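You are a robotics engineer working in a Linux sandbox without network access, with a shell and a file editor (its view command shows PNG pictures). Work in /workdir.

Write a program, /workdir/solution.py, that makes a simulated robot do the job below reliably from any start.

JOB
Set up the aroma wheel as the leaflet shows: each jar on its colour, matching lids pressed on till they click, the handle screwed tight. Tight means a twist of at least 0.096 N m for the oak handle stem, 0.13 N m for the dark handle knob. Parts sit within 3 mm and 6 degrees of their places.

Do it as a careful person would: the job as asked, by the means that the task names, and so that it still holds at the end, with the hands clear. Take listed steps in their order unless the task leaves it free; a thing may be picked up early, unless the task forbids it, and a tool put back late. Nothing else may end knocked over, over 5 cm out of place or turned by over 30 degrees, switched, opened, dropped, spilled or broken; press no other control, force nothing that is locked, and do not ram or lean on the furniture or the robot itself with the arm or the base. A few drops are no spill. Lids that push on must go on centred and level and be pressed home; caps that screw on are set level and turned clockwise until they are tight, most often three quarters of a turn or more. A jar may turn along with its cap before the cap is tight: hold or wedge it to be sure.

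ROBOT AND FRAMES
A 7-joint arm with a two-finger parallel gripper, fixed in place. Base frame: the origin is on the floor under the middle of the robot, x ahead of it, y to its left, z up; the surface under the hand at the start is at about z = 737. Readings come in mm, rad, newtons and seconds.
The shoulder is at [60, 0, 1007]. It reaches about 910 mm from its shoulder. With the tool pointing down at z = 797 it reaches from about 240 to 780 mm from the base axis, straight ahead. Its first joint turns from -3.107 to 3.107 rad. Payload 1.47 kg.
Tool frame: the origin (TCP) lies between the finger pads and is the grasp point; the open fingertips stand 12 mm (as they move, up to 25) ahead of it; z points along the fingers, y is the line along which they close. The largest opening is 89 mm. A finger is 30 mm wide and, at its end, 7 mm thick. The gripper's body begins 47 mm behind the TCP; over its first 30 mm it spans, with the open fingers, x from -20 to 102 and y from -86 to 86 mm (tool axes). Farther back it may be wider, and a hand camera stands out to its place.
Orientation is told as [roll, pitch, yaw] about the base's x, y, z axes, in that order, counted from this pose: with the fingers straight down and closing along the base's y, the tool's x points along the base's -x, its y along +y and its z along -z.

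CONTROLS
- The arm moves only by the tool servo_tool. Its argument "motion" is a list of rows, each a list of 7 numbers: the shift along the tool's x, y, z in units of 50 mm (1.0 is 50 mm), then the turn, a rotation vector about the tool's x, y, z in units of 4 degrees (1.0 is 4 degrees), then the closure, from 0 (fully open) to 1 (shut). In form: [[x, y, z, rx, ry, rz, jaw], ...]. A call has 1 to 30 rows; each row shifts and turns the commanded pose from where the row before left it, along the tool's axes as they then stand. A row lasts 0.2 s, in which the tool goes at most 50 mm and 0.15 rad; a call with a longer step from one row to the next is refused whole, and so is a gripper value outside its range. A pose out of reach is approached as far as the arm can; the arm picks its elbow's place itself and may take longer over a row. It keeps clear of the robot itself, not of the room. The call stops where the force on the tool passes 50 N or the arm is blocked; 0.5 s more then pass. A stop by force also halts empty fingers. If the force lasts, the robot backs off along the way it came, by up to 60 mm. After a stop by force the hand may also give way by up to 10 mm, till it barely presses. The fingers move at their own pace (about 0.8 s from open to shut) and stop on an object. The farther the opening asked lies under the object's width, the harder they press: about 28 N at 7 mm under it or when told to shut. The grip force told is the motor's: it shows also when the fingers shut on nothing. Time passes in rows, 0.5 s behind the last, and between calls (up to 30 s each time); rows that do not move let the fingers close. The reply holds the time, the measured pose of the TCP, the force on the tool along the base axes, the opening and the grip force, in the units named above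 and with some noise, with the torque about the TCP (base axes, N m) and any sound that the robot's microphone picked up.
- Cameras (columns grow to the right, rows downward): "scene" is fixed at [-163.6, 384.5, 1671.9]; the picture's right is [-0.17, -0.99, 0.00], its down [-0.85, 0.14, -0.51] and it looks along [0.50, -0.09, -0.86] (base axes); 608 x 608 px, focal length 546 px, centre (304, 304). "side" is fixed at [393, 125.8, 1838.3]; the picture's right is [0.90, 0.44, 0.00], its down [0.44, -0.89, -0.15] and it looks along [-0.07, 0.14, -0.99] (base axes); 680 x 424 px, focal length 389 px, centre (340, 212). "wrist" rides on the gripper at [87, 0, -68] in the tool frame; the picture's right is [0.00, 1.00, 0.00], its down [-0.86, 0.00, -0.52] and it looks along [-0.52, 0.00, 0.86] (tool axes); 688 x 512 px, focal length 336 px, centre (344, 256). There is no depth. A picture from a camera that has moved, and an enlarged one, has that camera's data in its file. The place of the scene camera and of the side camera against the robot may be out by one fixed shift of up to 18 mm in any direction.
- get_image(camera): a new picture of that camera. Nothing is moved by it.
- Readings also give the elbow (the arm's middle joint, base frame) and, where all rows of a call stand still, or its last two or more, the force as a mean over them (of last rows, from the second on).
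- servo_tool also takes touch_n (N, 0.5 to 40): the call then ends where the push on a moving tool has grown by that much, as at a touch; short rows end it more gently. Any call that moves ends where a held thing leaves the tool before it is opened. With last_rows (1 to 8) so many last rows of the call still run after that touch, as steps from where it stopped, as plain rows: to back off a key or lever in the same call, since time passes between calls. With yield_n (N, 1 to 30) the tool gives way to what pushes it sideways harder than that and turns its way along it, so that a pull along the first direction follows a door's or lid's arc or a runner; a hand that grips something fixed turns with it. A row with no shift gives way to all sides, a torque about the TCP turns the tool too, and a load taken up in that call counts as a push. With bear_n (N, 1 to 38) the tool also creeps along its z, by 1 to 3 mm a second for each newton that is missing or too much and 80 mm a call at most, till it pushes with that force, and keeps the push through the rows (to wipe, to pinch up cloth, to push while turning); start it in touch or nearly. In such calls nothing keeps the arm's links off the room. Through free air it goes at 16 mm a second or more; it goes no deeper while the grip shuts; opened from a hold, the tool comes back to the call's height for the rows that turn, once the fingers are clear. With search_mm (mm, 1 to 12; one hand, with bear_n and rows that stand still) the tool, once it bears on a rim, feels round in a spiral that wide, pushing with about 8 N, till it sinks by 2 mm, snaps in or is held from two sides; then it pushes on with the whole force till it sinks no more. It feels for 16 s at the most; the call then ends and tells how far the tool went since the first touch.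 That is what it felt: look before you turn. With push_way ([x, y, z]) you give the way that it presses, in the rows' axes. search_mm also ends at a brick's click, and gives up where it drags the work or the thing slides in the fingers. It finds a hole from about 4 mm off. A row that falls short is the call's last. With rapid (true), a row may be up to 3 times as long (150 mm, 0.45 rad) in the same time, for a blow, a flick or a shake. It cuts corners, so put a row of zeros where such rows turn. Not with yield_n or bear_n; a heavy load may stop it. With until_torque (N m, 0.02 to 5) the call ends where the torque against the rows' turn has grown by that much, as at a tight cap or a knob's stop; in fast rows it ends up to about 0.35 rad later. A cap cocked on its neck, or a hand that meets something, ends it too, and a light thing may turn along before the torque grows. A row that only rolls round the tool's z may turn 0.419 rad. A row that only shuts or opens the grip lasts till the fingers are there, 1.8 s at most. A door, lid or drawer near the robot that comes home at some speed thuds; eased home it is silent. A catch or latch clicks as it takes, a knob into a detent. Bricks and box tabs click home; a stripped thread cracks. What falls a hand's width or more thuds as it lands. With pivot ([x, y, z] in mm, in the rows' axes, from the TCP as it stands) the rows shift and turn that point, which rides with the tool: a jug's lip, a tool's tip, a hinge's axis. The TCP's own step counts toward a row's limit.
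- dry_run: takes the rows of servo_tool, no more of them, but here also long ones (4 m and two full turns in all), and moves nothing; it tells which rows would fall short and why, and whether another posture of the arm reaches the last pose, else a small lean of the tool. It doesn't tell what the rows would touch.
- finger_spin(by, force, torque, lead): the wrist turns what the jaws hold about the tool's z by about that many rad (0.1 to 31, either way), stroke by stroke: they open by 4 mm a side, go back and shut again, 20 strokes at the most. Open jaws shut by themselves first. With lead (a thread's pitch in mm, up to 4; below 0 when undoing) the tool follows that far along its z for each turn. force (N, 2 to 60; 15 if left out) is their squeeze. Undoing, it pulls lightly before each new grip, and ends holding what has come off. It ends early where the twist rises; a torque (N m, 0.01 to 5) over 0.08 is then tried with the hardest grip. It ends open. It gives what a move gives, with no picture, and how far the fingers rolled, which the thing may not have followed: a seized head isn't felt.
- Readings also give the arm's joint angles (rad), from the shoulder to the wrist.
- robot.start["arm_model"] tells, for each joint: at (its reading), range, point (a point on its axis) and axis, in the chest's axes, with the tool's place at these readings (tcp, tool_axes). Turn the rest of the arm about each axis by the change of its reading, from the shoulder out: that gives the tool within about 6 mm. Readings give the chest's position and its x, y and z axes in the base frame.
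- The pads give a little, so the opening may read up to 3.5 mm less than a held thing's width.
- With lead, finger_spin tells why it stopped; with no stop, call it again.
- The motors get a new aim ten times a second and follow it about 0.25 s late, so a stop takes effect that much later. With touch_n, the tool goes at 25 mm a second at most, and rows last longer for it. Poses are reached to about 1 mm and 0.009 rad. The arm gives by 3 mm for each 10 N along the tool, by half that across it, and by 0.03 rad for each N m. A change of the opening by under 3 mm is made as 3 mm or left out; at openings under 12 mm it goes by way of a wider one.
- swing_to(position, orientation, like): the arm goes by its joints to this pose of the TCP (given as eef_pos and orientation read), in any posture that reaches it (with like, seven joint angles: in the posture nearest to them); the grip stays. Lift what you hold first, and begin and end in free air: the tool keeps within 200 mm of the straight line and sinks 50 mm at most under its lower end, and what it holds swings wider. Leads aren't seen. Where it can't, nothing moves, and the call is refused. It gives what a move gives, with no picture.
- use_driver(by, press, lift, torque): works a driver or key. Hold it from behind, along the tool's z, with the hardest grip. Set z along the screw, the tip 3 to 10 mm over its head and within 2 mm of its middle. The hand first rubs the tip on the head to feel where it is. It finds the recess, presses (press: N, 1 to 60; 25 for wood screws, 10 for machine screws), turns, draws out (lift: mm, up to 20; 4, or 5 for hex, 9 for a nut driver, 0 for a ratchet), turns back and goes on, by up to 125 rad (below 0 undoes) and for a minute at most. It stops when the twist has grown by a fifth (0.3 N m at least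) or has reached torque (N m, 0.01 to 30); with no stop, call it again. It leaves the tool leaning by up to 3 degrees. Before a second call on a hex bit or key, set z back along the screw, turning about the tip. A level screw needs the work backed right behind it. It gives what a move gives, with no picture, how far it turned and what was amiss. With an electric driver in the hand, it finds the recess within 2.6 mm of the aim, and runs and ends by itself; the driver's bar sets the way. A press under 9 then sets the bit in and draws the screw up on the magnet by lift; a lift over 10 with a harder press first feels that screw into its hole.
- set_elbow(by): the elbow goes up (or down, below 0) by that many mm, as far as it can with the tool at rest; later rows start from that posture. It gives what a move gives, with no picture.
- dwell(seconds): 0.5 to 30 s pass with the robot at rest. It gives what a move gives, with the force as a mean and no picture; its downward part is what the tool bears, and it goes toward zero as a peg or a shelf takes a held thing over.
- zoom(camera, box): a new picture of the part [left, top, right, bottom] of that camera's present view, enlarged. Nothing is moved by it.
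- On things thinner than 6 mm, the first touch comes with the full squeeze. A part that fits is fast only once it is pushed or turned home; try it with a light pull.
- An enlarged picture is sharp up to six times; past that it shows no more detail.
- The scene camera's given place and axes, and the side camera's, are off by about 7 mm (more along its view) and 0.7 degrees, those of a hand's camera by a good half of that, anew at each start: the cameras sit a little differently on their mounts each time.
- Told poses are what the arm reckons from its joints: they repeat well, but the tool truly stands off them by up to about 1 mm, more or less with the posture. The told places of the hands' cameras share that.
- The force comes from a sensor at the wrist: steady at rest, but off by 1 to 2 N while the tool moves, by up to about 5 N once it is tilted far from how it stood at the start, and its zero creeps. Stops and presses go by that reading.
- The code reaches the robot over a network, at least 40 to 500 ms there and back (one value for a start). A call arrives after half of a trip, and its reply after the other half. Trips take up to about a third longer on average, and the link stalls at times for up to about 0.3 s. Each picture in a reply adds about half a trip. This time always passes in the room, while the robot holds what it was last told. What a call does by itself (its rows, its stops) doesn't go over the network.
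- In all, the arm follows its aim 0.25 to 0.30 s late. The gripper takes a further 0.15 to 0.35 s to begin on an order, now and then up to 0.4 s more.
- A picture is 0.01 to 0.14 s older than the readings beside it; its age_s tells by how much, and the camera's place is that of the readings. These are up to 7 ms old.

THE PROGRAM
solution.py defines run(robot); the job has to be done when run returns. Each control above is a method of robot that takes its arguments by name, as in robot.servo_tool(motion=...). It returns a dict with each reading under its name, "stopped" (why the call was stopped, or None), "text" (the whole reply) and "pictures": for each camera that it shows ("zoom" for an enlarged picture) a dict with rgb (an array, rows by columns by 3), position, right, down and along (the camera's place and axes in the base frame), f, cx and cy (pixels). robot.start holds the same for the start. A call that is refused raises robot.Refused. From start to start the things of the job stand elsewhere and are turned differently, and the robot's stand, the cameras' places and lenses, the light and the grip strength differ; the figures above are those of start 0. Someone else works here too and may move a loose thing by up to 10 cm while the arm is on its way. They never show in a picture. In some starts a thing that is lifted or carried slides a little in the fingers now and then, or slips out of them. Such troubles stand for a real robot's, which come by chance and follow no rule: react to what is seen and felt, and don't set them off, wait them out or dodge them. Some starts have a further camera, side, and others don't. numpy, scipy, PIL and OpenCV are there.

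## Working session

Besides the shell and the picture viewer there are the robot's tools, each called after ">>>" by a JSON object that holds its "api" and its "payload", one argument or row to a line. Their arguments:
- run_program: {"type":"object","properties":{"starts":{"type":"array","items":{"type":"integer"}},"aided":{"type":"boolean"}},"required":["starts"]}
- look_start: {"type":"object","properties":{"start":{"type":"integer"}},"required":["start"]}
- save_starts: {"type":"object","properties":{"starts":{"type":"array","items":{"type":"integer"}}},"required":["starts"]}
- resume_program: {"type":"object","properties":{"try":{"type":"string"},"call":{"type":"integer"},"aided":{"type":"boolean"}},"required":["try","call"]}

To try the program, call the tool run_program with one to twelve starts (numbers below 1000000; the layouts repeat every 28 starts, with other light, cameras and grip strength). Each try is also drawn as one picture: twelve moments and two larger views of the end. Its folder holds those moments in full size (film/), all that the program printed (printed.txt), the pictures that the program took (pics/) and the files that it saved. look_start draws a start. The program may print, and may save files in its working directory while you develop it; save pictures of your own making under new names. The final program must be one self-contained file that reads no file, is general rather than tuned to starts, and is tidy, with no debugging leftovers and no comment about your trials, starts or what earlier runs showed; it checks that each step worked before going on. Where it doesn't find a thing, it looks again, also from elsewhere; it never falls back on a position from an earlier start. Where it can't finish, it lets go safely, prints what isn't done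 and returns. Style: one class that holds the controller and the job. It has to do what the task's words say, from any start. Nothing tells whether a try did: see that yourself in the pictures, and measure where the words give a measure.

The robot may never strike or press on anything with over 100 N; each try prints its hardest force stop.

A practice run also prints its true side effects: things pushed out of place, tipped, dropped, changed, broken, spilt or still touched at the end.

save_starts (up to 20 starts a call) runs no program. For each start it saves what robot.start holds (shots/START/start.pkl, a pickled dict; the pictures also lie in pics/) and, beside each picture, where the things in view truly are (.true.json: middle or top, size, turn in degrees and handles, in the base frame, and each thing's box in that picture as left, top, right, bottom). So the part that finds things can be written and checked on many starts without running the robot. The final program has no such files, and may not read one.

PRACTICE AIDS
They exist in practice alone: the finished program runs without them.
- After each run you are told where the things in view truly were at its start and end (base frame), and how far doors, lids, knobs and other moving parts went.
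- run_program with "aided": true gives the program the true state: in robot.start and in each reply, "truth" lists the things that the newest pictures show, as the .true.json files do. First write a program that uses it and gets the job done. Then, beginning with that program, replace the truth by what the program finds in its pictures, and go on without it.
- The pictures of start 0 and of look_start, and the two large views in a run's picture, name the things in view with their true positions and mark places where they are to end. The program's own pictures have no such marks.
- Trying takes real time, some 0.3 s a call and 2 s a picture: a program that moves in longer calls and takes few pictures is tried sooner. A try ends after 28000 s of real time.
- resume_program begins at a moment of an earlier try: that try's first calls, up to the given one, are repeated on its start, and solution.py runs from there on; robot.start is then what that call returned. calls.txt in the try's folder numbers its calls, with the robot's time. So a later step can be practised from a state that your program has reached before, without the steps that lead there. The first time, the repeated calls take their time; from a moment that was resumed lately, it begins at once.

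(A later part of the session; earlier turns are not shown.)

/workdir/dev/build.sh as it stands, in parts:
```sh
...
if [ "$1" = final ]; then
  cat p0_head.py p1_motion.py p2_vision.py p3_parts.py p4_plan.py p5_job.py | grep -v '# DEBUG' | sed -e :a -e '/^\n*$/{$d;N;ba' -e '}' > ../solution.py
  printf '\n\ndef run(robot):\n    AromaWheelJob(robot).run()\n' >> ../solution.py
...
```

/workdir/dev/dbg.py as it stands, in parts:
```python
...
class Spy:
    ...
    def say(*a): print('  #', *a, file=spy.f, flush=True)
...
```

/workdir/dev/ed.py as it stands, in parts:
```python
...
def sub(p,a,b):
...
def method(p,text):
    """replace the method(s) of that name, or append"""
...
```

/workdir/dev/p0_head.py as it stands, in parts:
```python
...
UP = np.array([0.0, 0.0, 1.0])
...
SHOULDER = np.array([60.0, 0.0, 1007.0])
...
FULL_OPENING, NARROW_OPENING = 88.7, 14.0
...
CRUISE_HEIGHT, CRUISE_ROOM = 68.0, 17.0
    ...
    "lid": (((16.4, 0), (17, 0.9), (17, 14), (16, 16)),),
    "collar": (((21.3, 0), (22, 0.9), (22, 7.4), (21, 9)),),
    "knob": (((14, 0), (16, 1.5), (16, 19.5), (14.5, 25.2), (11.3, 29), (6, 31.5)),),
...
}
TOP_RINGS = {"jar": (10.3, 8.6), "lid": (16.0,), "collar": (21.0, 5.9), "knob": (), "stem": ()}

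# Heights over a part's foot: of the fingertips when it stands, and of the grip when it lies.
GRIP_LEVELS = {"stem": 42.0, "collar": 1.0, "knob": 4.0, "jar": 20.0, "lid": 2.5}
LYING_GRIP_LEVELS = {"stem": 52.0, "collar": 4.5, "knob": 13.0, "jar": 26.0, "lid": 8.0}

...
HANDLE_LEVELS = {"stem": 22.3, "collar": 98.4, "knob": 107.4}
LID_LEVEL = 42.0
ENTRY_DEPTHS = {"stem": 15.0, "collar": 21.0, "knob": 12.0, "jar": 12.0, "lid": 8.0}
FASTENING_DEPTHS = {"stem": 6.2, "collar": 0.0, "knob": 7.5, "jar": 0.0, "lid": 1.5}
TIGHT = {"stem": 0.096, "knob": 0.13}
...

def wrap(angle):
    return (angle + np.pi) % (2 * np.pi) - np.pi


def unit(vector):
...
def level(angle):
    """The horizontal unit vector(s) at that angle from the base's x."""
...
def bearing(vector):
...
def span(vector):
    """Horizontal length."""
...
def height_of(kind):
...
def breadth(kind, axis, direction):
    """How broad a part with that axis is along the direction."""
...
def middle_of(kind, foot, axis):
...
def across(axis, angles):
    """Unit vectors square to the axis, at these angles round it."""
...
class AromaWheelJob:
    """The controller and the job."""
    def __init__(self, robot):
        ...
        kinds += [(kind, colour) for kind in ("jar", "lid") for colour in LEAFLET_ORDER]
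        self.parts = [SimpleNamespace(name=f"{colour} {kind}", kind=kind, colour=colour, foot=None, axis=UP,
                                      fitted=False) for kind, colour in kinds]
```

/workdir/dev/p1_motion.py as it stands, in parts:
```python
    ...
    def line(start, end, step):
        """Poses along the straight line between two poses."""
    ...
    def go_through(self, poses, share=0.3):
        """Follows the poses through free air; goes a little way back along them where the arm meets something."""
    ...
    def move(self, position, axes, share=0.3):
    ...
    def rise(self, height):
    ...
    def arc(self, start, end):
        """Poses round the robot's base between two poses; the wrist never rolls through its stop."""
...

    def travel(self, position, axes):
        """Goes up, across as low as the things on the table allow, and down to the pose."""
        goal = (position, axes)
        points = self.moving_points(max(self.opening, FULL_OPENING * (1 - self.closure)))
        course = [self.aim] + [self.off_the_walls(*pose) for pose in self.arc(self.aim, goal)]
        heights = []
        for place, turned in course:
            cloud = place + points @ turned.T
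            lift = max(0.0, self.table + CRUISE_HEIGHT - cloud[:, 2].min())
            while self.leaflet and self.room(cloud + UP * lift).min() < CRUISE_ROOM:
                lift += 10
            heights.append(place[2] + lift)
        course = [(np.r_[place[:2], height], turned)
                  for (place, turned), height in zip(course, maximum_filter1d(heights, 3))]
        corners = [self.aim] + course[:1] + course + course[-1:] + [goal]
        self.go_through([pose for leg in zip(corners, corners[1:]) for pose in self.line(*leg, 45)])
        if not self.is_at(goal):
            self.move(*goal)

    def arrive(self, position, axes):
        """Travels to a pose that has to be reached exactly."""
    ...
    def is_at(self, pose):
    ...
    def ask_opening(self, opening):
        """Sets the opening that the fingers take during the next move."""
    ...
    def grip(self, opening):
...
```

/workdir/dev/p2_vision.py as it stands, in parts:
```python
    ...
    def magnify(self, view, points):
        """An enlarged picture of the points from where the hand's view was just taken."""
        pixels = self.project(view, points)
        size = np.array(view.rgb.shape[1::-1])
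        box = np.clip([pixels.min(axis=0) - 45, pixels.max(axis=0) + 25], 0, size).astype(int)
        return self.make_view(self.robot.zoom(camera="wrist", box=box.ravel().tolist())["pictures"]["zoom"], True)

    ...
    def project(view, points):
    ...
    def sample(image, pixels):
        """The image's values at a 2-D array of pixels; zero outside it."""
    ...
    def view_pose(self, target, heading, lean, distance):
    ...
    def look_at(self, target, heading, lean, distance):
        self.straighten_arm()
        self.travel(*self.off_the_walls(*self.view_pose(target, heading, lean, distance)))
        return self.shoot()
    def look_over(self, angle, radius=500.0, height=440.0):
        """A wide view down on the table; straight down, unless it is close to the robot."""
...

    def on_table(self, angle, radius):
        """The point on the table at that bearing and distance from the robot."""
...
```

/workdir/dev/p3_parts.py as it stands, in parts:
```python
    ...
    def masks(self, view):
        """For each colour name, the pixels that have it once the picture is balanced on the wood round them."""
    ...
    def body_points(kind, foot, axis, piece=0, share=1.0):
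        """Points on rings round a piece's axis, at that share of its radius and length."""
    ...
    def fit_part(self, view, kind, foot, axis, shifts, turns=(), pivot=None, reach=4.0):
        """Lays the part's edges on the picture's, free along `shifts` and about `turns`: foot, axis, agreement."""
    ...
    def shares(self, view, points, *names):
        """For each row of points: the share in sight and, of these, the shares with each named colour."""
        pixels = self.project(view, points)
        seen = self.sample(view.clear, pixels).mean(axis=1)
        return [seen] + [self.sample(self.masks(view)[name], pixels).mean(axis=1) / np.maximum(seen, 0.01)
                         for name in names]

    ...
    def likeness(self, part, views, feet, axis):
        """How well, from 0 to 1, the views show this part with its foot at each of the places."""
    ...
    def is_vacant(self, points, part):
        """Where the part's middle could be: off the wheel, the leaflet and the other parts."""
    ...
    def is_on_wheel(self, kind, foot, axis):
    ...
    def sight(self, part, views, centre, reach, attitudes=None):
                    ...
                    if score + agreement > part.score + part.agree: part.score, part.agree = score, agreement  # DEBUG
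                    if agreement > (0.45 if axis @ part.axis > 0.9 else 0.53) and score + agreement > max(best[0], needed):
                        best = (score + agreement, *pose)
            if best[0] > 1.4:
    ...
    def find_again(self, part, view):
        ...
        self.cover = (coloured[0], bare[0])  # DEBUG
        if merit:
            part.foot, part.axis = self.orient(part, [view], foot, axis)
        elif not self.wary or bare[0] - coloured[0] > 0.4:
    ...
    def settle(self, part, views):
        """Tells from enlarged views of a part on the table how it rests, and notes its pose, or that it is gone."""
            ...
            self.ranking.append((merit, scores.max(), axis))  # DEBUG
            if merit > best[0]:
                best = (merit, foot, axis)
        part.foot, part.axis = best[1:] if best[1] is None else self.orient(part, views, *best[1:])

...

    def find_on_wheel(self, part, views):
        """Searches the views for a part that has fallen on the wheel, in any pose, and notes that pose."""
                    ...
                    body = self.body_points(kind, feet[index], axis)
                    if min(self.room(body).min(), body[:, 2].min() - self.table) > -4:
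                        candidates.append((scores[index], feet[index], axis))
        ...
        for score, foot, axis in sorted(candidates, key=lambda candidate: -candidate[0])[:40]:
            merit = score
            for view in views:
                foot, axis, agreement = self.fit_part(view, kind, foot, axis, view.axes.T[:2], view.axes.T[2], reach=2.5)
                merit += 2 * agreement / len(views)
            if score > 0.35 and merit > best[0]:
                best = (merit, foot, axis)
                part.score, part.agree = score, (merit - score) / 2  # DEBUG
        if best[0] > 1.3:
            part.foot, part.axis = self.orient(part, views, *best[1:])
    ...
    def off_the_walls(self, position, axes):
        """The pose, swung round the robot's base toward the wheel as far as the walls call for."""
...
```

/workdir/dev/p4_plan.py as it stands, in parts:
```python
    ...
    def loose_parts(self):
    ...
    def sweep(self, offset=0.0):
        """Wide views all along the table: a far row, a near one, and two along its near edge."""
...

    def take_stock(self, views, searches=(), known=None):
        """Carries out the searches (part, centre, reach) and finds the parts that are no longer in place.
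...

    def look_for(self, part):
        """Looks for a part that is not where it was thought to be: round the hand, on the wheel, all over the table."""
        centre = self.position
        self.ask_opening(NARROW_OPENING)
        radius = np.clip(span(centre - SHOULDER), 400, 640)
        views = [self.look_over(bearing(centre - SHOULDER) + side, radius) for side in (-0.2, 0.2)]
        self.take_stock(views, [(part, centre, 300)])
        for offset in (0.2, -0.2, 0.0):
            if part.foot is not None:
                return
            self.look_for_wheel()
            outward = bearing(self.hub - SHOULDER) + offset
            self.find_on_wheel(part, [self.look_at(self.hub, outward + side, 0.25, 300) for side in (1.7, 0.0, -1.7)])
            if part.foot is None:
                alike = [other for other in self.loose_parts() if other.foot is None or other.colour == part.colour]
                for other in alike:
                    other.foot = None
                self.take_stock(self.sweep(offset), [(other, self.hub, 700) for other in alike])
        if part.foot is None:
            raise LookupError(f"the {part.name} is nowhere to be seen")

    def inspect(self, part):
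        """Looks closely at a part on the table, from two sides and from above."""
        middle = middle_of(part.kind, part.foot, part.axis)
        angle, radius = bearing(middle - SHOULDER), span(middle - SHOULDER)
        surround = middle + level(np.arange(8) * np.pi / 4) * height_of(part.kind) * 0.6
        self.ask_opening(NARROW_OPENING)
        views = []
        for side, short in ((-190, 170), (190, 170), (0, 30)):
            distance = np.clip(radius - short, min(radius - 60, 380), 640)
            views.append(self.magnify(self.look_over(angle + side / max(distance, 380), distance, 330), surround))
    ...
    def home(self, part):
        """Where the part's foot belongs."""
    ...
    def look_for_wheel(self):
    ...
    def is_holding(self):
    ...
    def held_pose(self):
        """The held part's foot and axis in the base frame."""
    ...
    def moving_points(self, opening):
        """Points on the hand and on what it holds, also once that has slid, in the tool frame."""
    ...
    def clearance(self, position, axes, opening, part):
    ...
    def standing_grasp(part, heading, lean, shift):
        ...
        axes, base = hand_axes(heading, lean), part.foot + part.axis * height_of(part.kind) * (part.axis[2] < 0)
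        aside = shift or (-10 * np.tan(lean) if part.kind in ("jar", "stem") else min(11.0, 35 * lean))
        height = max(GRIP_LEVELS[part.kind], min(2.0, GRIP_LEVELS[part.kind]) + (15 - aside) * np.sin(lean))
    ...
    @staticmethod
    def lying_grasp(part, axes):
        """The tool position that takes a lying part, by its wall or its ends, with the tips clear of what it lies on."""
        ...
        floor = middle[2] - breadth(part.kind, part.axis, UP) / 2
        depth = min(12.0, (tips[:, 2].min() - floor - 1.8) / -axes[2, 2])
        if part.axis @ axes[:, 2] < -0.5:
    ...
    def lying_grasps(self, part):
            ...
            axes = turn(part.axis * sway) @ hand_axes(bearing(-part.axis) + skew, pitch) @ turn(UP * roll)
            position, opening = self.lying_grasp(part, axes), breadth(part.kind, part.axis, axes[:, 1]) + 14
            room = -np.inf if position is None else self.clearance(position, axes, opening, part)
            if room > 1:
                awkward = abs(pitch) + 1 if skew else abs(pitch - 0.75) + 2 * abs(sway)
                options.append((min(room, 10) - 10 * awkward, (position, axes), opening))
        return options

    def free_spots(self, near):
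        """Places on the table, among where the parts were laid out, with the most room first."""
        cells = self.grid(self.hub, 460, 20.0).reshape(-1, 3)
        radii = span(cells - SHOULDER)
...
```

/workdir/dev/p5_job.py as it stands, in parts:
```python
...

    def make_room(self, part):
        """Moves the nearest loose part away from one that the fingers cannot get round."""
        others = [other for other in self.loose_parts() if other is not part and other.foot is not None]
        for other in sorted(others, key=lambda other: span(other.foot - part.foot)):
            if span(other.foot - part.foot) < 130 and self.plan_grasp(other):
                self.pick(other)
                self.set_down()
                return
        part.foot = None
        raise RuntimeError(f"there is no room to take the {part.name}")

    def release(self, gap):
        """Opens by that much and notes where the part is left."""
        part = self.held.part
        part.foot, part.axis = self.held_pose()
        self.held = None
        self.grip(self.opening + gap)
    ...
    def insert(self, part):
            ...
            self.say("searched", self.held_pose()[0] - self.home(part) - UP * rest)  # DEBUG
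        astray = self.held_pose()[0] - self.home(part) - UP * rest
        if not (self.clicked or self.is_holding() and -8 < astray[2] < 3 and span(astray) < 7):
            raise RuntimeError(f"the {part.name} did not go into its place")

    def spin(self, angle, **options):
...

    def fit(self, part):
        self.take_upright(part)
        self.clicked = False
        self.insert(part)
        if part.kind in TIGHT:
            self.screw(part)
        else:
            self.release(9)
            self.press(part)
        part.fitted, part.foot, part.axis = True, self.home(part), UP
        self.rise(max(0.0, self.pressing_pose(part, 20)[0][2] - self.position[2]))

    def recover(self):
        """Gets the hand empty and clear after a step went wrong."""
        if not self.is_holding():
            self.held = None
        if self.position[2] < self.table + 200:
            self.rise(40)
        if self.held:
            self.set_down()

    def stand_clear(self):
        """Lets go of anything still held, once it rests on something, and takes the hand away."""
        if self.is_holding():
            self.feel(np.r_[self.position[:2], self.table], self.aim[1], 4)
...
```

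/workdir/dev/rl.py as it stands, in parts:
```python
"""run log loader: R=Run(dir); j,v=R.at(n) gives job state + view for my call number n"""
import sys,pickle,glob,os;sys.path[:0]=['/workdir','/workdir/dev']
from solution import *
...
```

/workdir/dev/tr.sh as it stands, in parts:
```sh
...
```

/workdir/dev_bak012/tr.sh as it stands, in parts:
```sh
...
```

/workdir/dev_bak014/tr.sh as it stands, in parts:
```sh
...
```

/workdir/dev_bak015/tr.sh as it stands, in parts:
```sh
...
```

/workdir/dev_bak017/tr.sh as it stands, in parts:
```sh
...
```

```bash
cd /workdir && cat > /tmp/e1.py <<'E'
import sys; sys.path.insert(0,'/workdir/dev')
from ed import *
H,M,V,P,L,J='p0_head.py','p1_motion.py','p2_vision.py','p3_parts.py','p4_plan.py','p5_job.py'
sub(H,'''    "collar": (((21.3, 0)''','''    "closed jar": (((15, 0), (16.5, 1.6), (16.5, 56), (16, 58)),),
    "collar": (((21.3, 0)''')
sub(H,'''"lid": (16.0,), "collar"''','''"lid": (16.0,), "closed jar": (16.0,), "collar"''')
sub(H,'''"jar": 20.0, "lid": 2.5}''','''"jar": 20.0, "lid": 2.5, "closed jar": 30.0}''')
sub(H,'''"jar": 26.0, "lid": 8.0}''','''"jar": 26.0, "lid": 8.0, "closed jar": 40.0}''')
sub(H,'''"jar": 12.0, "lid": 8.0}''','''"jar": 12.0, "lid": 8.0, "closed jar": 12.0}''')
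sub(H,'''"jar": 0.0, "lid": 1.5}''','''"jar": 0.0, "lid": 1.5, "closed jar": 0.0}''')
sub(H,'''        self.parts = [SimpleNamespace(name=f"{colour} {kind}", kind=kind, colour=colour, foot=None, axis=UP,
                                      fitted=False) for kind, colour in kinds]''','''        self.parts = [SimpleNamespace(name=f"{colour} {kind}", kind=kind, colour=colour, step=step, foot=None, axis=UP,
                                      fitted=False) for step, (kind, colour) in enumerate(kinds)]''')

method(M,'''
    def travel(self, position, axes):
        """Goes up, across as low as the things on the table allow, and down to the pose."""
        goal = (position, axes)
        course = [self.aim] + [self.off_the_walls(*pose) for pose in self.arc(self.aim, goal)]
        heights = maximum_filter1d([self.over_things(*pose)[0][2] for pose in course], 3)
        course = [(np.r_[place[:2], height], turned) for (place, turned), height in zip(course, heights)]
        corners = [self.aim] + course[:1] + course + course[-1:] + [goal]
        self.go_through([pose for leg in zip(corners, corners[1:]) for pose in self.line(*leg, 45)])
        if not self.is_at(goal):
            self.move(*goal)

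    def over_things(self, position, axes):
        """The pose, raised till the hand and what it holds are well clear of the things on the table."""
        cloud = position + self.moving_points(max(self.opening, FULL_OPENING * (1 - self.closure))) @ axes.T
        lift = max(0.0, self.table + CRUISE_HEIGHT - cloud[:, 2].min())
        while self.leaflet and self.room(cloud + UP * lift).min() < CRUISE_ROOM:
            lift += 10
        return position + UP * lift, axes
''')
sub(V,'''        self.travel(*self.off_the_walls(*self.view_pose(target, heading, lean, distance)))''','''        self.travel(*self.over_things(*self.off_the_walls(*self.view_pose(target, heading, lean, distance))))''')
sub(V,'''    def on_table(self, angle, radius):''','''    def look_beside(self, point, aside, short):
        """A view down from that far to the left of the point and that far short of it, as seen from the robot."""
        radius = span(point - SHOULDER)
        distance = np.clip(radius - short, min(radius - 60, 380), 640)
        return self.look_over(bearing(point - SHOULDER) + aside / max(distance, 380), distance, 330)

    def on_table(self, angle, radius):''')
method(L,'''
    def inspect(self, part):
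        """Looks closely at a part on the table, from two sides and from above."""
        middle = middle_of(part.kind, part.foot, part.axis)
        surround = middle + level(np.arange(8) * np.pi / 4) * height_of(part.kind) * 0.6
        self.ask_opening(NARROW_OPENING)
        self.settle(part, [self.magnify(self.look_beside(middle, *offset), surround)
                           for offset in ((-190, 170), (190, 170), (0, 30))])
''')
sub(V,'''        box = np.clip([pixels.min(axis=0) - 45, pixels.max(axis=0) + 25], 0, size).astype(int)''','''        pixels = np.clip(pixels, 0, size)
        box = np.clip([pixels.min(axis=0) - 45, pixels.max(axis=0) + 25], 0, size).astype(int)''')
sub(V,'''        pixels = self.project(view, points)
        size = np.array(view.rgb.shape[1::-1])
        pixels = np.clip(pixels, 0, size)
''','''        size = np.array(view.rgb.shape[1::-1])
        pixels = np.clip(self.project(view, points), 0, size)
''')
sub(P,'''        return [seen] + [self.sample(self.masks(view)[name], pixels).mean(axis=1) / np.maximum(seen, 0.01)
                         for name in names]''','''        shown = [self.sample(self.masks(view)[name], pixels).mean(axis=1) for name in names]
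        return [seen, *(np.minimum(1, share / np.maximum(seen, 0.01)) for share in shown)]''')
# vacancy of fitted poses
sub(P,'''                    if agreement > (0.45 if axis @ part.axis > 0.9 else 0.53) and score + agreement > max(best[0], needed):
                        best = (score + agreement, *pose)''','''                    if (agreement > (0.45 if axis @ part.axis > 0.9 else 0.53) and score + agreement > max(best[0], needed)
                            and self.is_vacant(middle_of(part.kind, *pose), part)):
                        best = (score + agreement, *pose)''')
sub(P,'''            if merit > best[0]:
                best = (merit, foot, axis)
        part.foot''','''            if merit > best[0] and self.is_vacant(middle_of(kind, foot, axis), part):
                best = (merit, foot, axis)
        part.foot''')
sub(L,'''    def take_stock(self, views, searches=(), known=None):''','''    def take_stock(self, views, searches=(), known=None, least=0.0):''')
sub(L,'''            if merit:
                part.foot, part.axis = foot, axis''','''            if merit > least:
                part.foot, part.axis = foot, axis''')
method(L,'''
    def look_for(self, part):
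        """Looks for a part that is not where it was thought to be: round the hand, on the wheel, all over the table.

        A faint sighting counts only after a first round has brought no plain one.
        """
        centre = self.position
        self.ask_opening(NARROW_OPENING)
        radius = np.clip(span(centre - SHOULDER), 400, 640)
        views = [self.look_over(bearing(centre - SHOULDER) + side, radius) for side in (-0.2, 0.2)]
        self.take_stock(views, [(part, centre, 300)], least=PLAIN_MERIT)
        for offset, least in ((0.2, PLAIN_MERIT), (-0.2, 1.2), (0.0, 0.0)):
            if part.foot is not None:
                return
            self.look_for_wheel()
            self.find_on_wheel(part, [self.look_beside(self.hub, aside + 100 * offset, short)
                                      for aside, short in WHEEL_VIEWPOINTS], max(least, 1.3))
            if part.foot is None:
                alike = [other for other in self.loose_parts() if other.foot is None or other.colour == part.colour]
                for other in alike:
                    other.foot = None
                self.take_stock(self.sweep(offset), [(other, self.hub, 700) for other in alike], least=least)
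        if part.foot is None:
            raise LookupError(f"the {part.name} is nowhere to be seen")
''')
sub(H,'''

def wrap(angle):''','''
# A sighting's merit adds up how well colour and edges fit. Viewpoints are (to the left, short of the place).
PLAIN_MERIT = 1.47
WHEEL_VIEWPOINTS = ((-230, -40), (-110, 130), (0, 50), (110, 130), (230, -40))


def wrap(angle):''')
sub(P,'def find_on_wheel(self, part, views):','def find_on_wheel(self, part, views, least):')
sub(P,'''            merit = score
            for view in views:
                foot, axis, agreement = self.fit_part(view, kind, foot, axis, view.axes.T[:2], view.axes.T[2], reach=2.5)
                merit += 2 * agreement / len(views)
            if score''','''            merit, body = 0.0, self.body_points(kind, foot, axis, share=0.8)[None]
            for view in sorted(views, key=lambda view: np.prod(self.shares(view, body, part.colour)))[-3:]:
                ray = unit(foot - view.origin)
                foot, axis, agreement = self.fit_part(view, kind, foot, axis, across(ray, np.array([0, 1.57])), ray, reach=2.5)
                merit += 2 * agreement / 3
            score = self.likeness(part, views, foot[None], axis)[0]
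            merit += score
            if score''')
sub(P,'''        if best[0] > 1.3:''','''        if best[0] > least:''')
sub(P,'''body[:, 2].min() - self.table) > -4''','''body[:, 2].min() - self.table) > -5''')
sub(L,'''if part.kind in ("jar", "stem") else''','''if height_of(part.kind) > 40 else''')
# shallower grasps
sub(L,'''    def lying_grasp(part, axes):''','''    def lying_grasp(part, axes, depth=12.0):''')
sub(L,'''        depth = min(12.0, (tips''','''        depth = min(depth, (tips''')
sub(L,'''            position, opening = self.lying_grasp(part, axes), breadth(part.kind, part.axis, axes[:, 1]) + 14
            room = -np.inf if position is None else self.clearance(position, axes, opening, part)
            if room > 1:
                awkward = abs(pitch) + 1 if skew else abs(pitch - 0.75) + 2 * abs(sway)
                options.append((min(room, 10) - 10 * awkward, (position, axes), opening))''','''            awkward = abs(pitch) + 1 if skew else abs(pitch - 0.75) + 2 * abs(sway)
            for depth, gap in ((12.0, 14), (3.0, 9)):
                position, opening = self.lying_grasp(part, axes, depth), breadth(part.kind, part.axis, axes[:, 1]) + gap
                room = -np.inf if position is None else self.clearance(position, axes, opening, part)
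                if room > 1:
                    options.append((min(room, 10) + 2 * depth - 10 * awkward, (position, axes), opening))
                    break''')
method(J,'''
    def make_room(self, part):
        """Moves the nearest loose part, or a jar from the wheel, away from a part that the fingers cannot get round."""
        others = [other for other in self.parts
                  if other is not part and other.foot is not None and (not other.fitted or "jar" in other.kind)]
        for other in sorted(others, key=lambda other: span(other.foot - part.foot)):
            if span(other.foot - part.foot) < (75 if other.fitted else 130) and self.plan_grasp(other):
                other.fitted = False
                self.pick(other)
                self.set_down()
                if self.is_on_wheel(part.kind, part.foot, part.axis):
                    part.foot = None
                return
        part.foot = None
        raise RuntimeError(f"there is no room to take the {part.name}")
''')
sub(J,'''        astray = self.held_pose()[0] - self.home(part) - UP * rest
        if not (self.clicked or self.is_holding() and -8 < astray[2] < 3 and span(astray) < 7):
            raise RuntimeError(f"the {part.name} did not go into its place")
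''','''        if not (self.clicked or self.is_inserted(part)):
            raise RuntimeError(f"the {part.name} did not go into its place")

    def is_inserted(self, part):
        astray = self.held_pose()[0] - self.home(part) - UP * FASTENING_DEPTHS[part.kind]
        return self.is_holding() and -8 < astray[2] < 3 and span(astray) < 7
''')
method(J,'''
    def fit(self, part):
        """Takes the part and fastens it in its place; first puts back the jars that had to make room for that."""
        self.take_upright(part)
        lifted_out = [other for other in self.loose_parts() if other.step < part.step]
        if lifted_out:
            self.set_down()
            for other in lifted_out:
                self.fit(other)
            self.take_upright(part)
        self.clicked = False
        if not self.is_inserted(part):
            self.insert(part)
        if part.kind in TIGHT:
            self.screw(part)
        else:
            self.release(9)
            self.press(part)
        part.fitted, part.foot, part.axis = True, self.home(part), UP
        if part.kind == "lid":
            self.parts = [other for other in self.parts if other is not part]
            next(other for other in self.parts if other.colour == part.colour).kind = "closed jar"
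        self.rise(max(0.0, self.pressing_pose(part, 20)[0][2] - self.position[2]))
''')
E
python3 /tmp/e1.py && cat > dev/x4.py <<'E'

# experiment: let go of parts over their place
import random
_hv = AromaWheelJob.hover
def hover(self, pose_over, part, height):
    if not hasattr(self, 'dropped'): self.dropped = set(); self.seed = int(self.robot.start['eef_pos'][0] * 10)
    if self.held and part.name not in self.dropped:
        self.dropped.add(part.name); rng = random.Random(self.seed + self.robot.n)
        if rng.random() < (0.4 if part.kind in HANDLE_LEVELS else 0.2):
            p, a = pose_over(part, height)
            self.travel(p + level(rng.random() * 6.28) * rng.choice([0, 0, 4, 10]), a)
            self.grip(self.opening + 12)
            self.say('DROP', part.name, self.position - p)
            raise RuntimeError('dropped')
    return _hv(self, pose_over, part, height)
AromaWheelJob.hover = hover
def _run(self):
    if not self.persist(self.survey): return
    for p in self.parts:
        if p.kind == 'lid' and not next(q for q in self.parts if q.kind == 'jar' and q.colour == p.colour).fitted: continue
        if not self.persist(self.fit, p):
            if p.kind in HANDLE_LEVELS: break
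            p.step = 99
    self.persist(self.stand_clear)
    print('missing', [p.name for p in self.parts if not p.fitted])
AromaWheelJob.run = _run
E
dev/build.sh x4.py && cat > /tmp/t.py <<'E'
import sys;sys.path.insert(0,'/workdir/dev')
from rl import *
import time
for s,ns,name in [(57,(150,152,154),'brass collar'),(58,(84,86,88),'oak stem'),(56,(1048,1050,1052),'red lid')]:
    R=Run('/workdir/runs/017_start%d'%s); vs=[R.at(n)[1] for n in ns]; j=R.at(ns[-1])[0]; p=next(p for p in j.parts if p.name==name); t=time.time()
    j.find_on_wheel(p,vs,1.3); print(p.foot,p.axis,p.score,p.agree,time.time()-t); print(p.foot is not None and j.plan_grasp(p))
E
python3 /tmp/t.py
```

```text
[375.07 362.56 791.23] [-0.69 -0.73  0.  ] 0.7104851634322848 0.578716516494751 4.187871217727661
((array([383.32, 348.61, 809.51]), array([[-0.31,  0.69, -0.66],
       [ 0.29,  0.73,  0.62],
       [ 0.91, -0.  , -0.42]])), np.float64(18.144697432129334))
[397.51 334.2  789.21] [-0.97 -0.06 -0.23] 0.6777946362592796 0.5554410219192505 8.99620532989502
((array([341.95, 330.61, 799.2 ]), array([[-0.9 , -0.06,  0.42],
       [-0.06,  1.  ,  0.03],
       [-0.42, -0.  , -0.91]])), np.float64(33.60000000000001))
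[495.26 347.65 771.66] [-0.24  0.43  0.87] 0.534485857329301 0.598856508731842 4.064780950546265
None
```

>>> {"api": "run_program", "payload": {
  "starts": [64,65,66,67,68,69],
  "aided": true
}}

```text
start 64: the program ran to its end; ended at 1699 s after 797 calls; force stops 3, the hardest at 69 N; side effects: none; picture: runs/018_start64/film.png
truly, at the start (base frame, mm): aroma wheel middle [438.0, 284.0, 767.0], turned -50.0 degrees; lemon aroma jar middle [207.0, 358.0, 774.0], turned -139.0 degrees; apple aroma jar middle [478.0, 684.0, 774.0], turned -101.0 degrees; peach aroma jar middle [299.0, 528.0, 774.0], turned 67.0 degrees; rose aroma jar middle [234.0, 490.0, 774.0], turned 99.0 degrees; cherry aroma jar middle [248.0, 569.0, 774.0], turned 12.0 degrees; plum aroma jar middle [409.0, 571.0, 774.0], turned 75.0 degrees; violet aroma jar middle [375.0, 96.0, 774.0], turned -15.0 degrees; vanilla aroma jar middle [174.0, 464.0, 774.0], turned 78.0 degrees; brass collar middle [659.0, 177.0, 753.0], turned 163.0 degrees; yellow jar lid middle [662.0, 22.0, 757.0], turned 109.0 degrees; green jar lid middle [463.0, 503.0, 757.0], turned 112.0 degrees; orange jar lid middle [506.0, 117.0, 757.0], turned 57.0 degrees; pink jar lid middle [491.0, -13.0, 757.0], turned -108.0 degrees; red jar lid middle [553.0, 158.0, 757.0], turned 70.0 degrees; purple jar lid middle [423.0, 34.0, 757.0], turned -175.0 degrees
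truly, at the end (base frame, mm): aroma wheel middle [437.0, 284.0, 767.0], turned -50.0 degrees; lemon aroma jar middle [405.0, 220.0, 793.0], turned 37.0 degrees; apple aroma jar middle [459.0, 215.0, 793.0], turned -11.0 degrees; peach aroma jar middle [502.0, 251.0, 793.0], turned -26.0 degrees; rose aroma jar middle [506.0, 305.0, 793.0], turned 46.0 degrees; cherry aroma jar middle [471.0, 348.0, 793.0], turned 3.0 degrees; plum aroma jar middle [417.0, 353.0, 793.0], turned 124.0 degrees; violet aroma jar middle [383.0, 313.0, 792.0], turned 98.0 degrees; vanilla aroma jar middle [369.0, 263.0, 793.0], turned -160.0 degrees; brass collar middle [437.0, 284.0, 851.0], turned -176.0 degrees; yellow jar lid middle [405.0, 220.0, 818.0], turned -14.0 degrees; green jar lid middle [459.0, 215.0, 818.0], turned -17.0 degrees; orange jar lid middle [502.0, 251.0, 818.0], turned 17.0 degrees; pink jar lid middle [457.0, 250.0, 784.0], turned 85.0 degrees; red jar lid middle [578.0, 123.0, 757.0], turned 66.0 degrees; purple jar lid middle [438.0, 64.0, 757.0], turned -170.0 degrees
396  Giving up: the blue jar is nowhere to be seen
495  stopped in row 17: the force on the tool passed its limit at 60 N (the readings are from after the stop)
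499  stopped in row 16: the force on the tool passed its limit at 69 N (the readings are from after the stop)
501  stopped in row 9: the force on the tool passed its limit at 62 N (the readings are from after the stop)
674  the blue lid is not at its place
795  the blue lid is not at its place
797  missing ['blue jar', 'pink lid', 'blue lid', 'purple lid', 'red lid']
797  real s 1703

start 65: the program ran to its end; ended at 1317 s after 597 calls; force stops 0; side effects: none; picture: runs/018_start65/film.png
truly, at the start (base frame, mm): aroma wheel middle [497.0, 326.0, 757.0], turned -44.0 degrees; lemon aroma jar middle [246.0, 500.0, 764.0], turned -33.0 degrees; apple aroma jar middle [248.0, 327.0, 764.0], turned 125.0 degrees; peach aroma jar middle [291.0, 367.0, 764.0], turned 50.0 degrees; rose aroma jar middle [347.0, 403.0, 764.0], turned 26.0 degrees; cherry aroma jar middle [544.0, 513.0, 764.0], turned 17.0 degrees; plum aroma jar middle [98.0, 562.0, 764.0], turned 153.0 degrees; violet aroma jar middle [432.0, 534.0, 764.0], turned 168.0 degrees; vanilla aroma jar middle [495.0, 567.0, 764.0], turned -29.0 degrees; brass collar middle [729.0, 219.0, 743.0], turned 160.0 degrees; yellow jar lid middle [631.0, 45.0, 747.0], turned -93.0 degrees; green jar lid middle [301.0, 291.0, 747.0], turned -89.0 degrees; orange jar lid middle [640.0, -35.0, 747.0], turned 36.0 degrees; pink jar lid middle [760.0, 79.0, 747.0], turned 171.0 degrees; red jar lid middle [851.0, 238.0, 747.0], turned 42.0 degrees; purple jar lid middle [566.0, 73.0, 747.0], turned -104.0 degrees
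truly, at the end (base frame, mm): aroma wheel middle [496.0, 326.0, 757.0], turned -44.0 degrees; lemon aroma jar middle [470.0, 260.0, 783.0], turned 149.0 degrees; apple aroma jar middle [525.0, 261.0, 783.0], turned -1.0 degrees; peach aroma jar middle [564.0, 301.0, 783.0], turned -32.0 degrees; rose aroma jar middle [563.0, 356.0, 783.0], turned -2.0 degrees; cherry aroma jar middle [523.0, 394.0, 783.0], turned 39.0 degrees; plum aroma jar middle [468.0, 393.0, 783.0], turned -179.0 degrees; violet aroma jar middle [430.0, 353.0, 783.0], turned -91.0 degrees; vanilla aroma jar middle [431.0, 298.0, 783.0], turned 113.0 degrees; brass collar middle [497.0, 327.0, 841.0], turned 174.0 degrees; yellow jar lid middle [470.0, 260.0, 808.0], turned 150.0 degrees; green jar lid middle [525.0, 261.0, 808.0], turned 155.0 degrees; orange jar lid middle [564.0, 301.0, 808.0], turned 23.0 degrees; pink jar lid middle [563.0, 356.0, 808.0], turned -172.0 degrees; red jar lid middle [523.0, 394.0, 808.0], turned 94.0 degrees; purple jar lid middle [468.0, 393.0, 808.0], turned 2.0 degrees
50 oak stem stopped in row 10: the held thing left the tool
597  missing []
597  real s 1406

start 66: the program ran to its end; ended at 3551 s after 2000 calls; force stops 0; side effects: aroma apple lid is still touched; picture: runs/018_start66/film.png
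truly, at the start (base frame, mm): aroma wheel middle [610.0, 231.0, 766.0], turned -93.0 degrees; lemon aroma jar middle [634.0, 413.0, 772.0], turned -168.0 degrees; apple aroma jar middle [357.0, 395.0, 772.0], turned 75.0 degrees; peach aroma jar middle [516.0, 587.0, 772.0], turned 39.0 degrees; rose aroma jar middle [439.0, 347.0, 772.0], turned -60.0 degrees; cherry aroma jar middle [427.0, 527.0, 772.0], turned -31.0 degrees; plum aroma jar middle [681.0, 486.0, 772.0], turned 174.0 degrees; violet aroma jar middle [379.0, 160.0, 772.0], turned 63.0 degrees; vanilla aroma jar middle [386.0, 279.0, 772.0], turned -34.0 degrees; brass collar middle [755.0, -123.0, 752.0], turned 80.0 degrees; yellow jar lid middle [466.0, 44.0, 755.0], turned 83.0 degrees; green jar lid middle [583.0, -47.0, 755.0], turned -125.0 degrees; orange jar lid middle [399.0, 59.0, 755.0], turned -180.0 degrees; pink jar lid middle [747.0, 65.0, 755.0], turned -164.0 degrees; red jar lid middle [546.0, -114.0, 755.0], turned -108.0 degrees; purple jar lid middle [646.0, 63.0, 755.0], turned 109.0 degrees
truly, at the end (base frame, mm): aroma wheel middle [609.0, 235.0, 766.0], turned -95.0 degrees; lemon aroma jar middle [541.0, 213.0, 791.0], turned -29.0 degrees; apple aroma jar middle [570.0, 162.0, 791.0], turned -102.0 degrees; peach aroma jar middle [569.0, -6.0, 772.0], turned 81.0 degrees; rose aroma jar middle [548.0, 434.0, 772.0], turned -8.0 degrees; cherry aroma jar middle [677.0, 257.0, 791.0], turned -70.0 degrees; plum aroma jar middle [641.0, 299.0, 791.0], turned -132.0 degrees; violet aroma jar middle [586.0, 303.0, 791.0], turned 142.0 degrees; vanilla aroma jar middle [545.0, 268.0, 791.0], turned 78.0 degrees; brass collar middle [610.0, 234.0, 850.0], turned 113.0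 degrees; yellow jar lid middle [470.0, 52.0, 755.0], turned 85.0 degrees; green jar lid middle [410.0, 194.0, 805.0], turned -96.0 degrees; orange jar lid middle [569.0, -6.0, 798.0], turned -95.0 degrees; pink jar lid middle [548.0, 434.0, 798.0], turned -126.0 degrees; red jar lid middle [546.0, -114.0, 755.0], turned -108.0 degrees; purple jar lid middle [642.0, 61.0, 755.0], turned 107.0 degrees
429  Giving up: the green jar is nowhere to be seen
686  the green lid is not at its place
963  the green lid is not at its place
1287  the green lid is not at its place
1332  the arm did not get to where it was sent
1436  the fingers missed the green lid
1493  the green lid is not at its place
1588  the arm did not get to where it was sent
1826  the green lid is not at its place
2000 green lid AssertionError: too long
2000 green lid real s 3142

start 67: the program ran to its end; ended at 3707 s after 2000 calls; force stops 0; side effects: aroma lemon on the floor; picture: runs/018_start67/film.png
truly, at the start (base frame, mm): aroma wheel middle [476.0, 359.0, 767.0], turned -47.0 degrees; lemon aroma jar middle [151.0, 477.0, 773.0], turned -18.0 degrees; apple aroma jar middle [481.0, 645.0, 773.0], turned -163.0 degrees; peach aroma jar middle [425.0, 598.0, 773.0], turned 136.0 degrees; rose aroma jar middle [232.0, 440.0, 773.0], turned -23.0 degrees; cherry aroma jar middle [632.0, 210.0, 773.0], turned -150.0 degrees; plum aroma jar middle [338.0, 588.0, 773.0], turned 161.0 degrees; violet aroma jar middle [328.0, 259.0, 773.0], turned -180.0 degrees; vanilla aroma jar middle [71.0, 591.0, 773.0], turned 132.0 degrees; brass collar middle [759.0, -10.0, 753.0], turned -69.0 degrees; yellow jar lid middle [869.0, 189.0, 756.0], turned 88.0 degrees; green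 jar lid middle [611.0, 454.0, 756.0], turned -105.0 degrees; orange jar lid middle [659.0, 306.0, 756.0], turned -40.0 degrees; pink jar lid middle [686.0, 387.0, 756.0], turned -113.0 degrees; red jar lid middle [725.0, 116.0, 756.0], turned -12.0 degrees; purple jar lid middle [437.0, 177.0, 756.0], turned -54.0 degrees
truly, at the end (base frame, mm): aroma wheel middle [463.0, 354.0, 767.0], turned -46.0 degrees; lemon aroma jar middle [485.0, -163.0, 24.0], turned -140.0 degrees; apple aroma jar middle [490.0, 288.0, 792.0], turned 72.0 degrees; peach aroma jar middle [529.0, 326.0, 792.0], turned 53.0 degrees; rose aroma jar middle [530.0, 380.0, 792.0], turned 99.0 degrees; cherry aroma jar middle [493.0, 421.0, 792.0], turned -104.0 degrees; plum aroma jar middle [438.0, 422.0, 792.0], turned 43.0 degrees; violet aroma jar middle [398.0, 383.0, 792.0], turned -68.0 degrees; vanilla aroma jar middle [397.0, 329.0, 792.0], turned -118.0 degrees; brass collar middle [464.0, 355.0, 851.0], turned -34.0 degrees; yellow jar lid middle [563.0, 174.0, 756.0], turned 96.0 degrees; green jar lid middle [490.0, 288.0, 818.0], turned 147.0 degrees; orange jar lid middle [529.0, 326.0, 818.0], turned -91.0 degrees; pink jar lid middle [530.0, 380.0, 818.0], turned -124.0 degrees; red jar lid middle [725.0, 116.0, 756.0], turned -12.0 degrees; purple jar lid middle [464.0, 155.0, 756.0], turned -53.0 degrees
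240  the arm did not get to where it was sent
243  the arm did not get to where it was sent
513  Giving up: the yellow jar is nowhere to be seen
805 yellow lid the yellow lid did not go into its place
859 yellow lid the yellow lid did not go into its place
912 yellow lid the yellow lid did not go into its place
965 yellow lid the yellow lid did not go into its place
1018 yellow lid the yellow lid did not go into its place
1071 yellow lid the yellow lid did not go into its place
1125 yellow lid the yellow lid did not go into its place
1178 yellow lid the yellow lid did not go into its place
1213 yellow lid the yellow lid did not go into its place
1266 yellow lid the yellow lid did not go into its place
1319 yellow lid the yellow lid did not go into its place
1372 yellow lid the yellow lid did not go into its place
1426 yellow lid the yellow lid did not go into its place
1479 yellow lid the yellow lid did not go into its place
1532 yellow lid the yellow lid did not go into its place
1585 yellow lid the yellow lid did not go into its place
1620 yellow lid the yellow lid did not go into its place
1673 yellow lid the yellow lid did not go into its place
1726 yellow lid the yellow lid did not go into its place
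1779 yellow lid the yellow lid did not go into its place
1832 yellow lid the yellow lid did not go into its place
1885 yellow lid the yellow lid did not go into its place
1938 yellow lid the yellow lid did not go into its place
1991 yellow lid the yellow lid did not go into its place
2000  AssertionError: too long
2000  real s 3310

start 68: the program ran to its end; ended at 698 s after 289 calls; force stops 0; side effects: none; picture: runs/018_start68/film.png
truly, at the start (base frame, mm): aroma wheel middle [403.0, 346.0, 761.0], turned 126.0 degrees; lemon aroma jar middle [236.0, 489.0, 767.0], turned -106.0 degrees; apple aroma jar middle [204.0, 677.0, 767.0], turned 11.0 degrees; peach aroma jar middle [356.0, 615.0, 767.0], turned 35.0 degrees; rose aroma jar middle [322.0, 743.0, 767.0], turned -73.0 degrees; cherry aroma jar middle [147.0, 553.0, 767.0], turned -51.0 degrees; plum aroma jar middle [441.0, 715.0, 767.0], turned 120.0 degrees; violet aroma jar middle [266.0, 618.0, 767.0], turned 95.0 degrees; vanilla aroma jar middle [46.0, 620.0, 767.0], turned -161.0 degrees; brass collar middle [559.0, 56.0, 747.0], turned -180.0 degrees; yellow jar lid middle [671.0, 179.0, 750.0], turned 91.0 degrees; green jar lid middle [768.0, 95.0, 750.0], turned -85.0 degrees; orange jar lid middle [491.0, 187.0, 750.0], turned -45.0 degrees; pink jar lid middle [799.0, 271.0, 750.0], turned 64.0 degrees; red jar lid middle [608.0, 9.0, 750.0], turned -130.0 degrees; purple jar lid middle [548.0, 223.0, 750.0], turned 150.0 degrees
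truly, at the end (base frame, mm): aroma wheel middle [403.0, 346.0, 761.0], turned 126.0 degrees; lemon aroma jar middle [236.0, 489.0, 767.0], turned -106.0 degrees; apple aroma jar middle [204.0, 677.0, 767.0], turned 11.0 degrees; peach aroma jar middle [356.0, 615.0, 767.0], turned 35.0 degrees; rose aroma jar middle [322.0, 743.0, 767.0], turned -73.0 degrees; cherry aroma jar middle [147.0, 553.0, 767.0], turned -51.0 degrees; plum aroma jar middle [441.0, 715.0, 767.0], turned 120.0 degrees; violet aroma jar middle [266.0, 618.0, 767.0], turned 95.0 degrees; vanilla aroma jar middle [46.0, 620.0, 767.0], turned -161.0 degrees; brass collar middle [402.0, 345.0, 845.0], turned -138.0 degrees; yellow jar lid middle [671.0, 179.0, 750.0], turned 91.0 degrees; green jar lid middle [768.0, 95.0, 750.0], turned -85.0 degrees; orange jar lid middle [491.0, 187.0, 750.0], turned -45.0 degrees; pink jar lid middle [799.0, 271.0, 750.0], turned 64.0 degrees; red jar lid middle [608.0, 9.0, 750.0], turned -130.0 degrees; purple jar lid middle [548.0, 223.0, 750.0], turned 150.0 degrees
139  the fingers missed the brass collar
163  the fingers missed the brass collar
190 brass collar stopped in row 2: the held thing left the tool
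214  the fingers missed the brass collar
239  the fingers missed the brass collar
263  the fingers missed the brass collar
287  the fingers missed the brass collar
289  missing ['brass collar', 'dark knob', 'pink jar', 'orange jar', 'green jar', 'yellow jar', 'white jar', 'blue jar', 'purple jar', 'red jar', 'pink lid', 'orange lid', '
289  real s 748

start 69: the program ran to its end; ended at 2259 s after 1156 calls; force stops 0; side effects: none; picture: runs/018_start69/film.png
truly, at the start (base frame, mm): aroma wheel middle [419.0, 391.0, 761.0], turned -42.0 degrees; lemon aroma jar middle [338.0, 544.0, 768.0], turned -157.0 degrees; apple aroma jar middle [237.0, 684.0, 768.0], turned -157.0 degrees; peach aroma jar middle [145.0, 502.0, 768.0], turned -77.0 degrees; rose aroma jar middle [316.0, 699.0, 768.0], turned -145.0 degrees; cherry aroma jar middle [253.0, 311.0, 768.0], turned -27.0 degrees; plum aroma jar middle [227.0, 457.0, 768.0], turned 173.0 degrees; violet aroma jar middle [111.0, 559.0, 768.0], turned 73.0 degrees; vanilla aroma jar middle [198.0, 635.0, 768.0], turned -102.0 degrees; brass collar middle [656.0, 248.0, 747.0], turned 91.0 degrees; yellow jar lid middle [626.0, -13.0, 751.0], turned 82.0 degrees; green jar lid middle [786.0, 253.0, 751.0], turned 46.0 degrees; orange jar lid middle [649.0, 133.0, 751.0], turned 110.0 degrees; pink jar lid middle [709.0, 298.0, 751.0], turned -72.0 degrees; red jar lid middle [516.0, 227.0, 751.0], turned 110.0 degrees; purple jar lid middle [455.0, 178.0, 751.0], turned -95.0 degrees
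truly, at the end (base frame, mm): aroma wheel middle [419.0, 391.0, 761.0], turned -42.0 degrees; lemon aroma jar middle [396.0, 323.0, 787.0], turned 31.0 degrees; apple aroma jar middle [451.0, 327.0, 787.0], turned 63.0 degrees; peach aroma jar middle [487.0, 367.0, 787.0], turned -176.0 degrees; rose aroma jar middle [485.0, 423.0, 787.0], turned 171.0 degrees; cherry aroma jar middle [442.0, 458.0, 787.0], turned -14.0 degrees; plum aroma jar middle [388.0, 456.0, 787.0], turned -143.0 degrees; violet aroma jar middle [351.0, 415.0, 787.0], turned 148.0 degrees; vanilla aroma jar middle [355.0, 360.0, 787.0], turned 26.0 degrees; brass collar middle [419.0, 392.0, 846.0], turned 115.0 degrees; yellow jar lid middle [396.0, 323.0, 812.0], turned -26.0 degrees; green jar lid middle [451.0, 327.0, 812.0], turned -38.0 degrees; orange jar lid middle [487.0, 367.0, 812.0], turned 78.0 degrees; pink jar lid middle [485.0, 423.0, 812.0], turned -71.0 degrees; red jar lid middle [442.0, 458.0, 812.0], turned 154.0 degrees; purple jar lid middle [388.0, 456.0, 812.0], turned -4.0 degrees
150  the fingers missed the brass collar
210  the fingers missed the brass collar
674  there is no room to take the white lid
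735  there is no room to take the white lid
792  there is no room to take the white lid
911  there is no room to take the white lid
968  there is no room to take the white lid
1025  there is no room to take the white lid
1083  there is no room to take the white lid
1156  missing ['white lid']
1156  real s 2108
```

```bash
cd /workdir && for s in 64 65 66 67 68 69; do awk -v s=$s '/get_image/ {c=$1} /# DROP/ {print s, c, "DROP", $3,$4} /# onwheel/ {k=$3$4; if (cnt[k]++<2) {$1="";$2="";$5="";print s, c,$0}}' runs/018_start$s/trace.txt; done | cut -c1-120; dev/tr.sh 018_start64 488 502 190
```

```text
64 287 DROP blue jar
64 307   blue jar  0.00 0.00 None [0. 0. 1.]
64 341   blue jar  0.00 0.00 None [0. 0. 1.]
64 442 DROP pink lid
64 463   pink lid  0.65 0.75 [465.35 249.7 786.15] [-0.99 0.1 0.01]
64 493   pink lid  0.78 0.82 [465.51 249.39 786.33] [-1. 0.09 -0.01]
65 94 DROP oak stem
65 114   oak stem  0.82 0.67 [496.14 326.22 771.81] [ 0.5 -0.05 0.87]
66 92 DROP brass collar
66 112   brass collar  0.58 0.58 [608.01 232.37 849.1 ] [0.16 0.05 0.99]
66 163 DROP dark knob
66 183   dark knob  0.82 0.38 None [0. 0. 1.]
66 320 DROP green jar
66 341   green jar  0.00 0.00 None [0. 0. 1.]
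66 374   green jar  0.00 0.00 None [0. 0. 1.]
66 525 DROP purple jar
66 728   green lid  0.47 0.72 [624.37 201.34 783.09] [ 0.03 0.08 -1. ]
66 758   green lid  0.70 0.78 [624.12 200.61 784.44] [-0.01 0.08 -1. ]
67 72 DROP oak stem
67 94   oak stem  0.60 0.57 [420.67 422.66 786.6 ] [ 0.59 -0.81 0.03]
67 217 DROP pink jar
67 237   pink jar  0.42 0.64 [526.25 345.13 784.59] [-0.66 0.75 -0.01]
67 405 DROP yellow jar
67 426   yellow jar  0.00 0.00 None [0. 0. 1.]
67 458   yellow jar  0.00 0.00 None [0. 0. 1.]
67 559 DROP purple jar
68 111 DROP brass collar
68 131   brass collar  0.49 0.57 [400.03 345.74 846.89] [ 0.21 -0.04 0.98]
68 156   brass collar  0.45 0.58 [400.27 345.36 847.47] [0.04 0.11 0.99]
69 89 DROP brass collar
69 109   brass collar  0.54 0.41 None [0. 0. 1.]
69 143   brass collar  0.50 0.45 [416.26 397.56 851.9 ] [-0.69 0.67 0.28]
69 609 DROP white lid
69 631   white lid  0.58 0.41 None [0. 0. 1.]
69 665   white lid  0.60 0.39 [573.95 484.15 774.88] [-0.79 -0.51 -0.34]
488 look_at>travel  m8 1181.0 [362.7,250.8,977.3] [0.8,-0.6,0.8] [0.04,0.17,0.06] 13.6 0.1 [0.7,-0.0,-0.0,0.5,0.0] 
490 look_at>travel  m8 1183.5 [258.9,299.6,978.1] [0.9,-0.5,0.5] [0.04,0.16,0.07] 13.6 0.0 [0.9,0.1,0.1,0.6,-0.1] 
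492 look_at>travel  m8 1186.0 [264.9,437.6,977.1] [1.2,-0.2,1.0] [-0.03,0.21,0.08] 13.6 0.1 [1.0,0.1,0.1,0.4,-0.1] 
  # onwheel pink lid None 0.78 0.82 [465.51 249.39 786.33] [-1.    0.09 -0.01]
494 arrive>travel  m17 1198.1 [458.5,236.9,866.4] [0.1,-2.6,5.0] [0.07,0.24,0.19] 25.9 0.7 [1.1,-0.8,1.3,0.8,-2.2] stops so far: 1, the hardest at 60 N | stopped in row 17: the force on the 
495 arrive>travel  m9 1200.6 [417.3,304.8,942.2] [0.8,-0.1,0.6] [-0.03,0.13,0.07] 25.5 0.0 [1.1,-0.6,0.8,0.6,-1.5] stops so far: 1, the hardest at 60 N
  # PRINT Trying again: stopped in row 17: the force on the tool passed its limit at 60 N (the readings are from after the stop)
496 rise>move  m4 1202.1 [417.1,305.6,981.6] [0.7,-0.3,0.5] [0.0,0.1,0.05] 25.5 0.1 [1.1,-0.5,0.7,0.6,-1.3] stops so far: 1, the hardest at 60 N
497 pick>reach_for>straighten_arm swing_to  1205.2 [386.7,280.0,1080.3] [0.6,-0.1,0.6] [0.02,0.11,0.0] 25.5 0.1 [0.7,-0.0,-0.0,1.4,0.0] stops so far: 1, the hardest at 60 N
498 arrive>travel  m16 1209.3 [458.1,237.3,866.8] [0.1,-2.4,4.1] [0.04,0.2,0.18] 25.9 1.1 [0.8,-0.5,1.3,0.8,-2.2] stops so far: 2, the hardest at 69 N | stopped in row 16: the force on the t
499 arrive>travel  m10 1212.2 [431.6,257.7,951.8] [0.5,-0.2,0.4] [0.01,0.08,0.03] 25.5 0.2 [0.7,-0.3,0.6,0.8,-1.1] stops so far: 2, the hardest at 69 N
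  # PRINT Trying again: stopped in row 16: the force on the tool passed its limit at 69 N (the readings are from after the stop)
500 arrive>travel  m9 1215.4 [456.4,240.7,889.6] [1.1,-0.8,1.4] [0.03,0.11,0.08] 25.5 0.1 [0.8,-0.5,1.2,0.8,-2.1] stops so far: 3, the hardest at 69 N | stopped in row 9: the force on the to
501 arrive>travel  m9 1217.9 [431.0,256.3,952.3] [0.8,-0.4,0.6] [0.02,0.13,0.06] 25.5 0.0 [0.7,-0.3,0.6,0.8,-1.1] stops so far: 3, the hardest at 69 N
  # PRINT Trying again: stopped in row 9: the force on the tool passed its limit at 62 N (the readings are from after the stop)
502 arrive>travel  m15 1222.5 [506.5,117.9,839.1] [0.8,-0.1,0.9] [0.02,0.15,0.0] 51.4 0.1 [0.6,-0.3,0.1,0.7,-0.1] stops so far: 3, the hardest at 69 N
```

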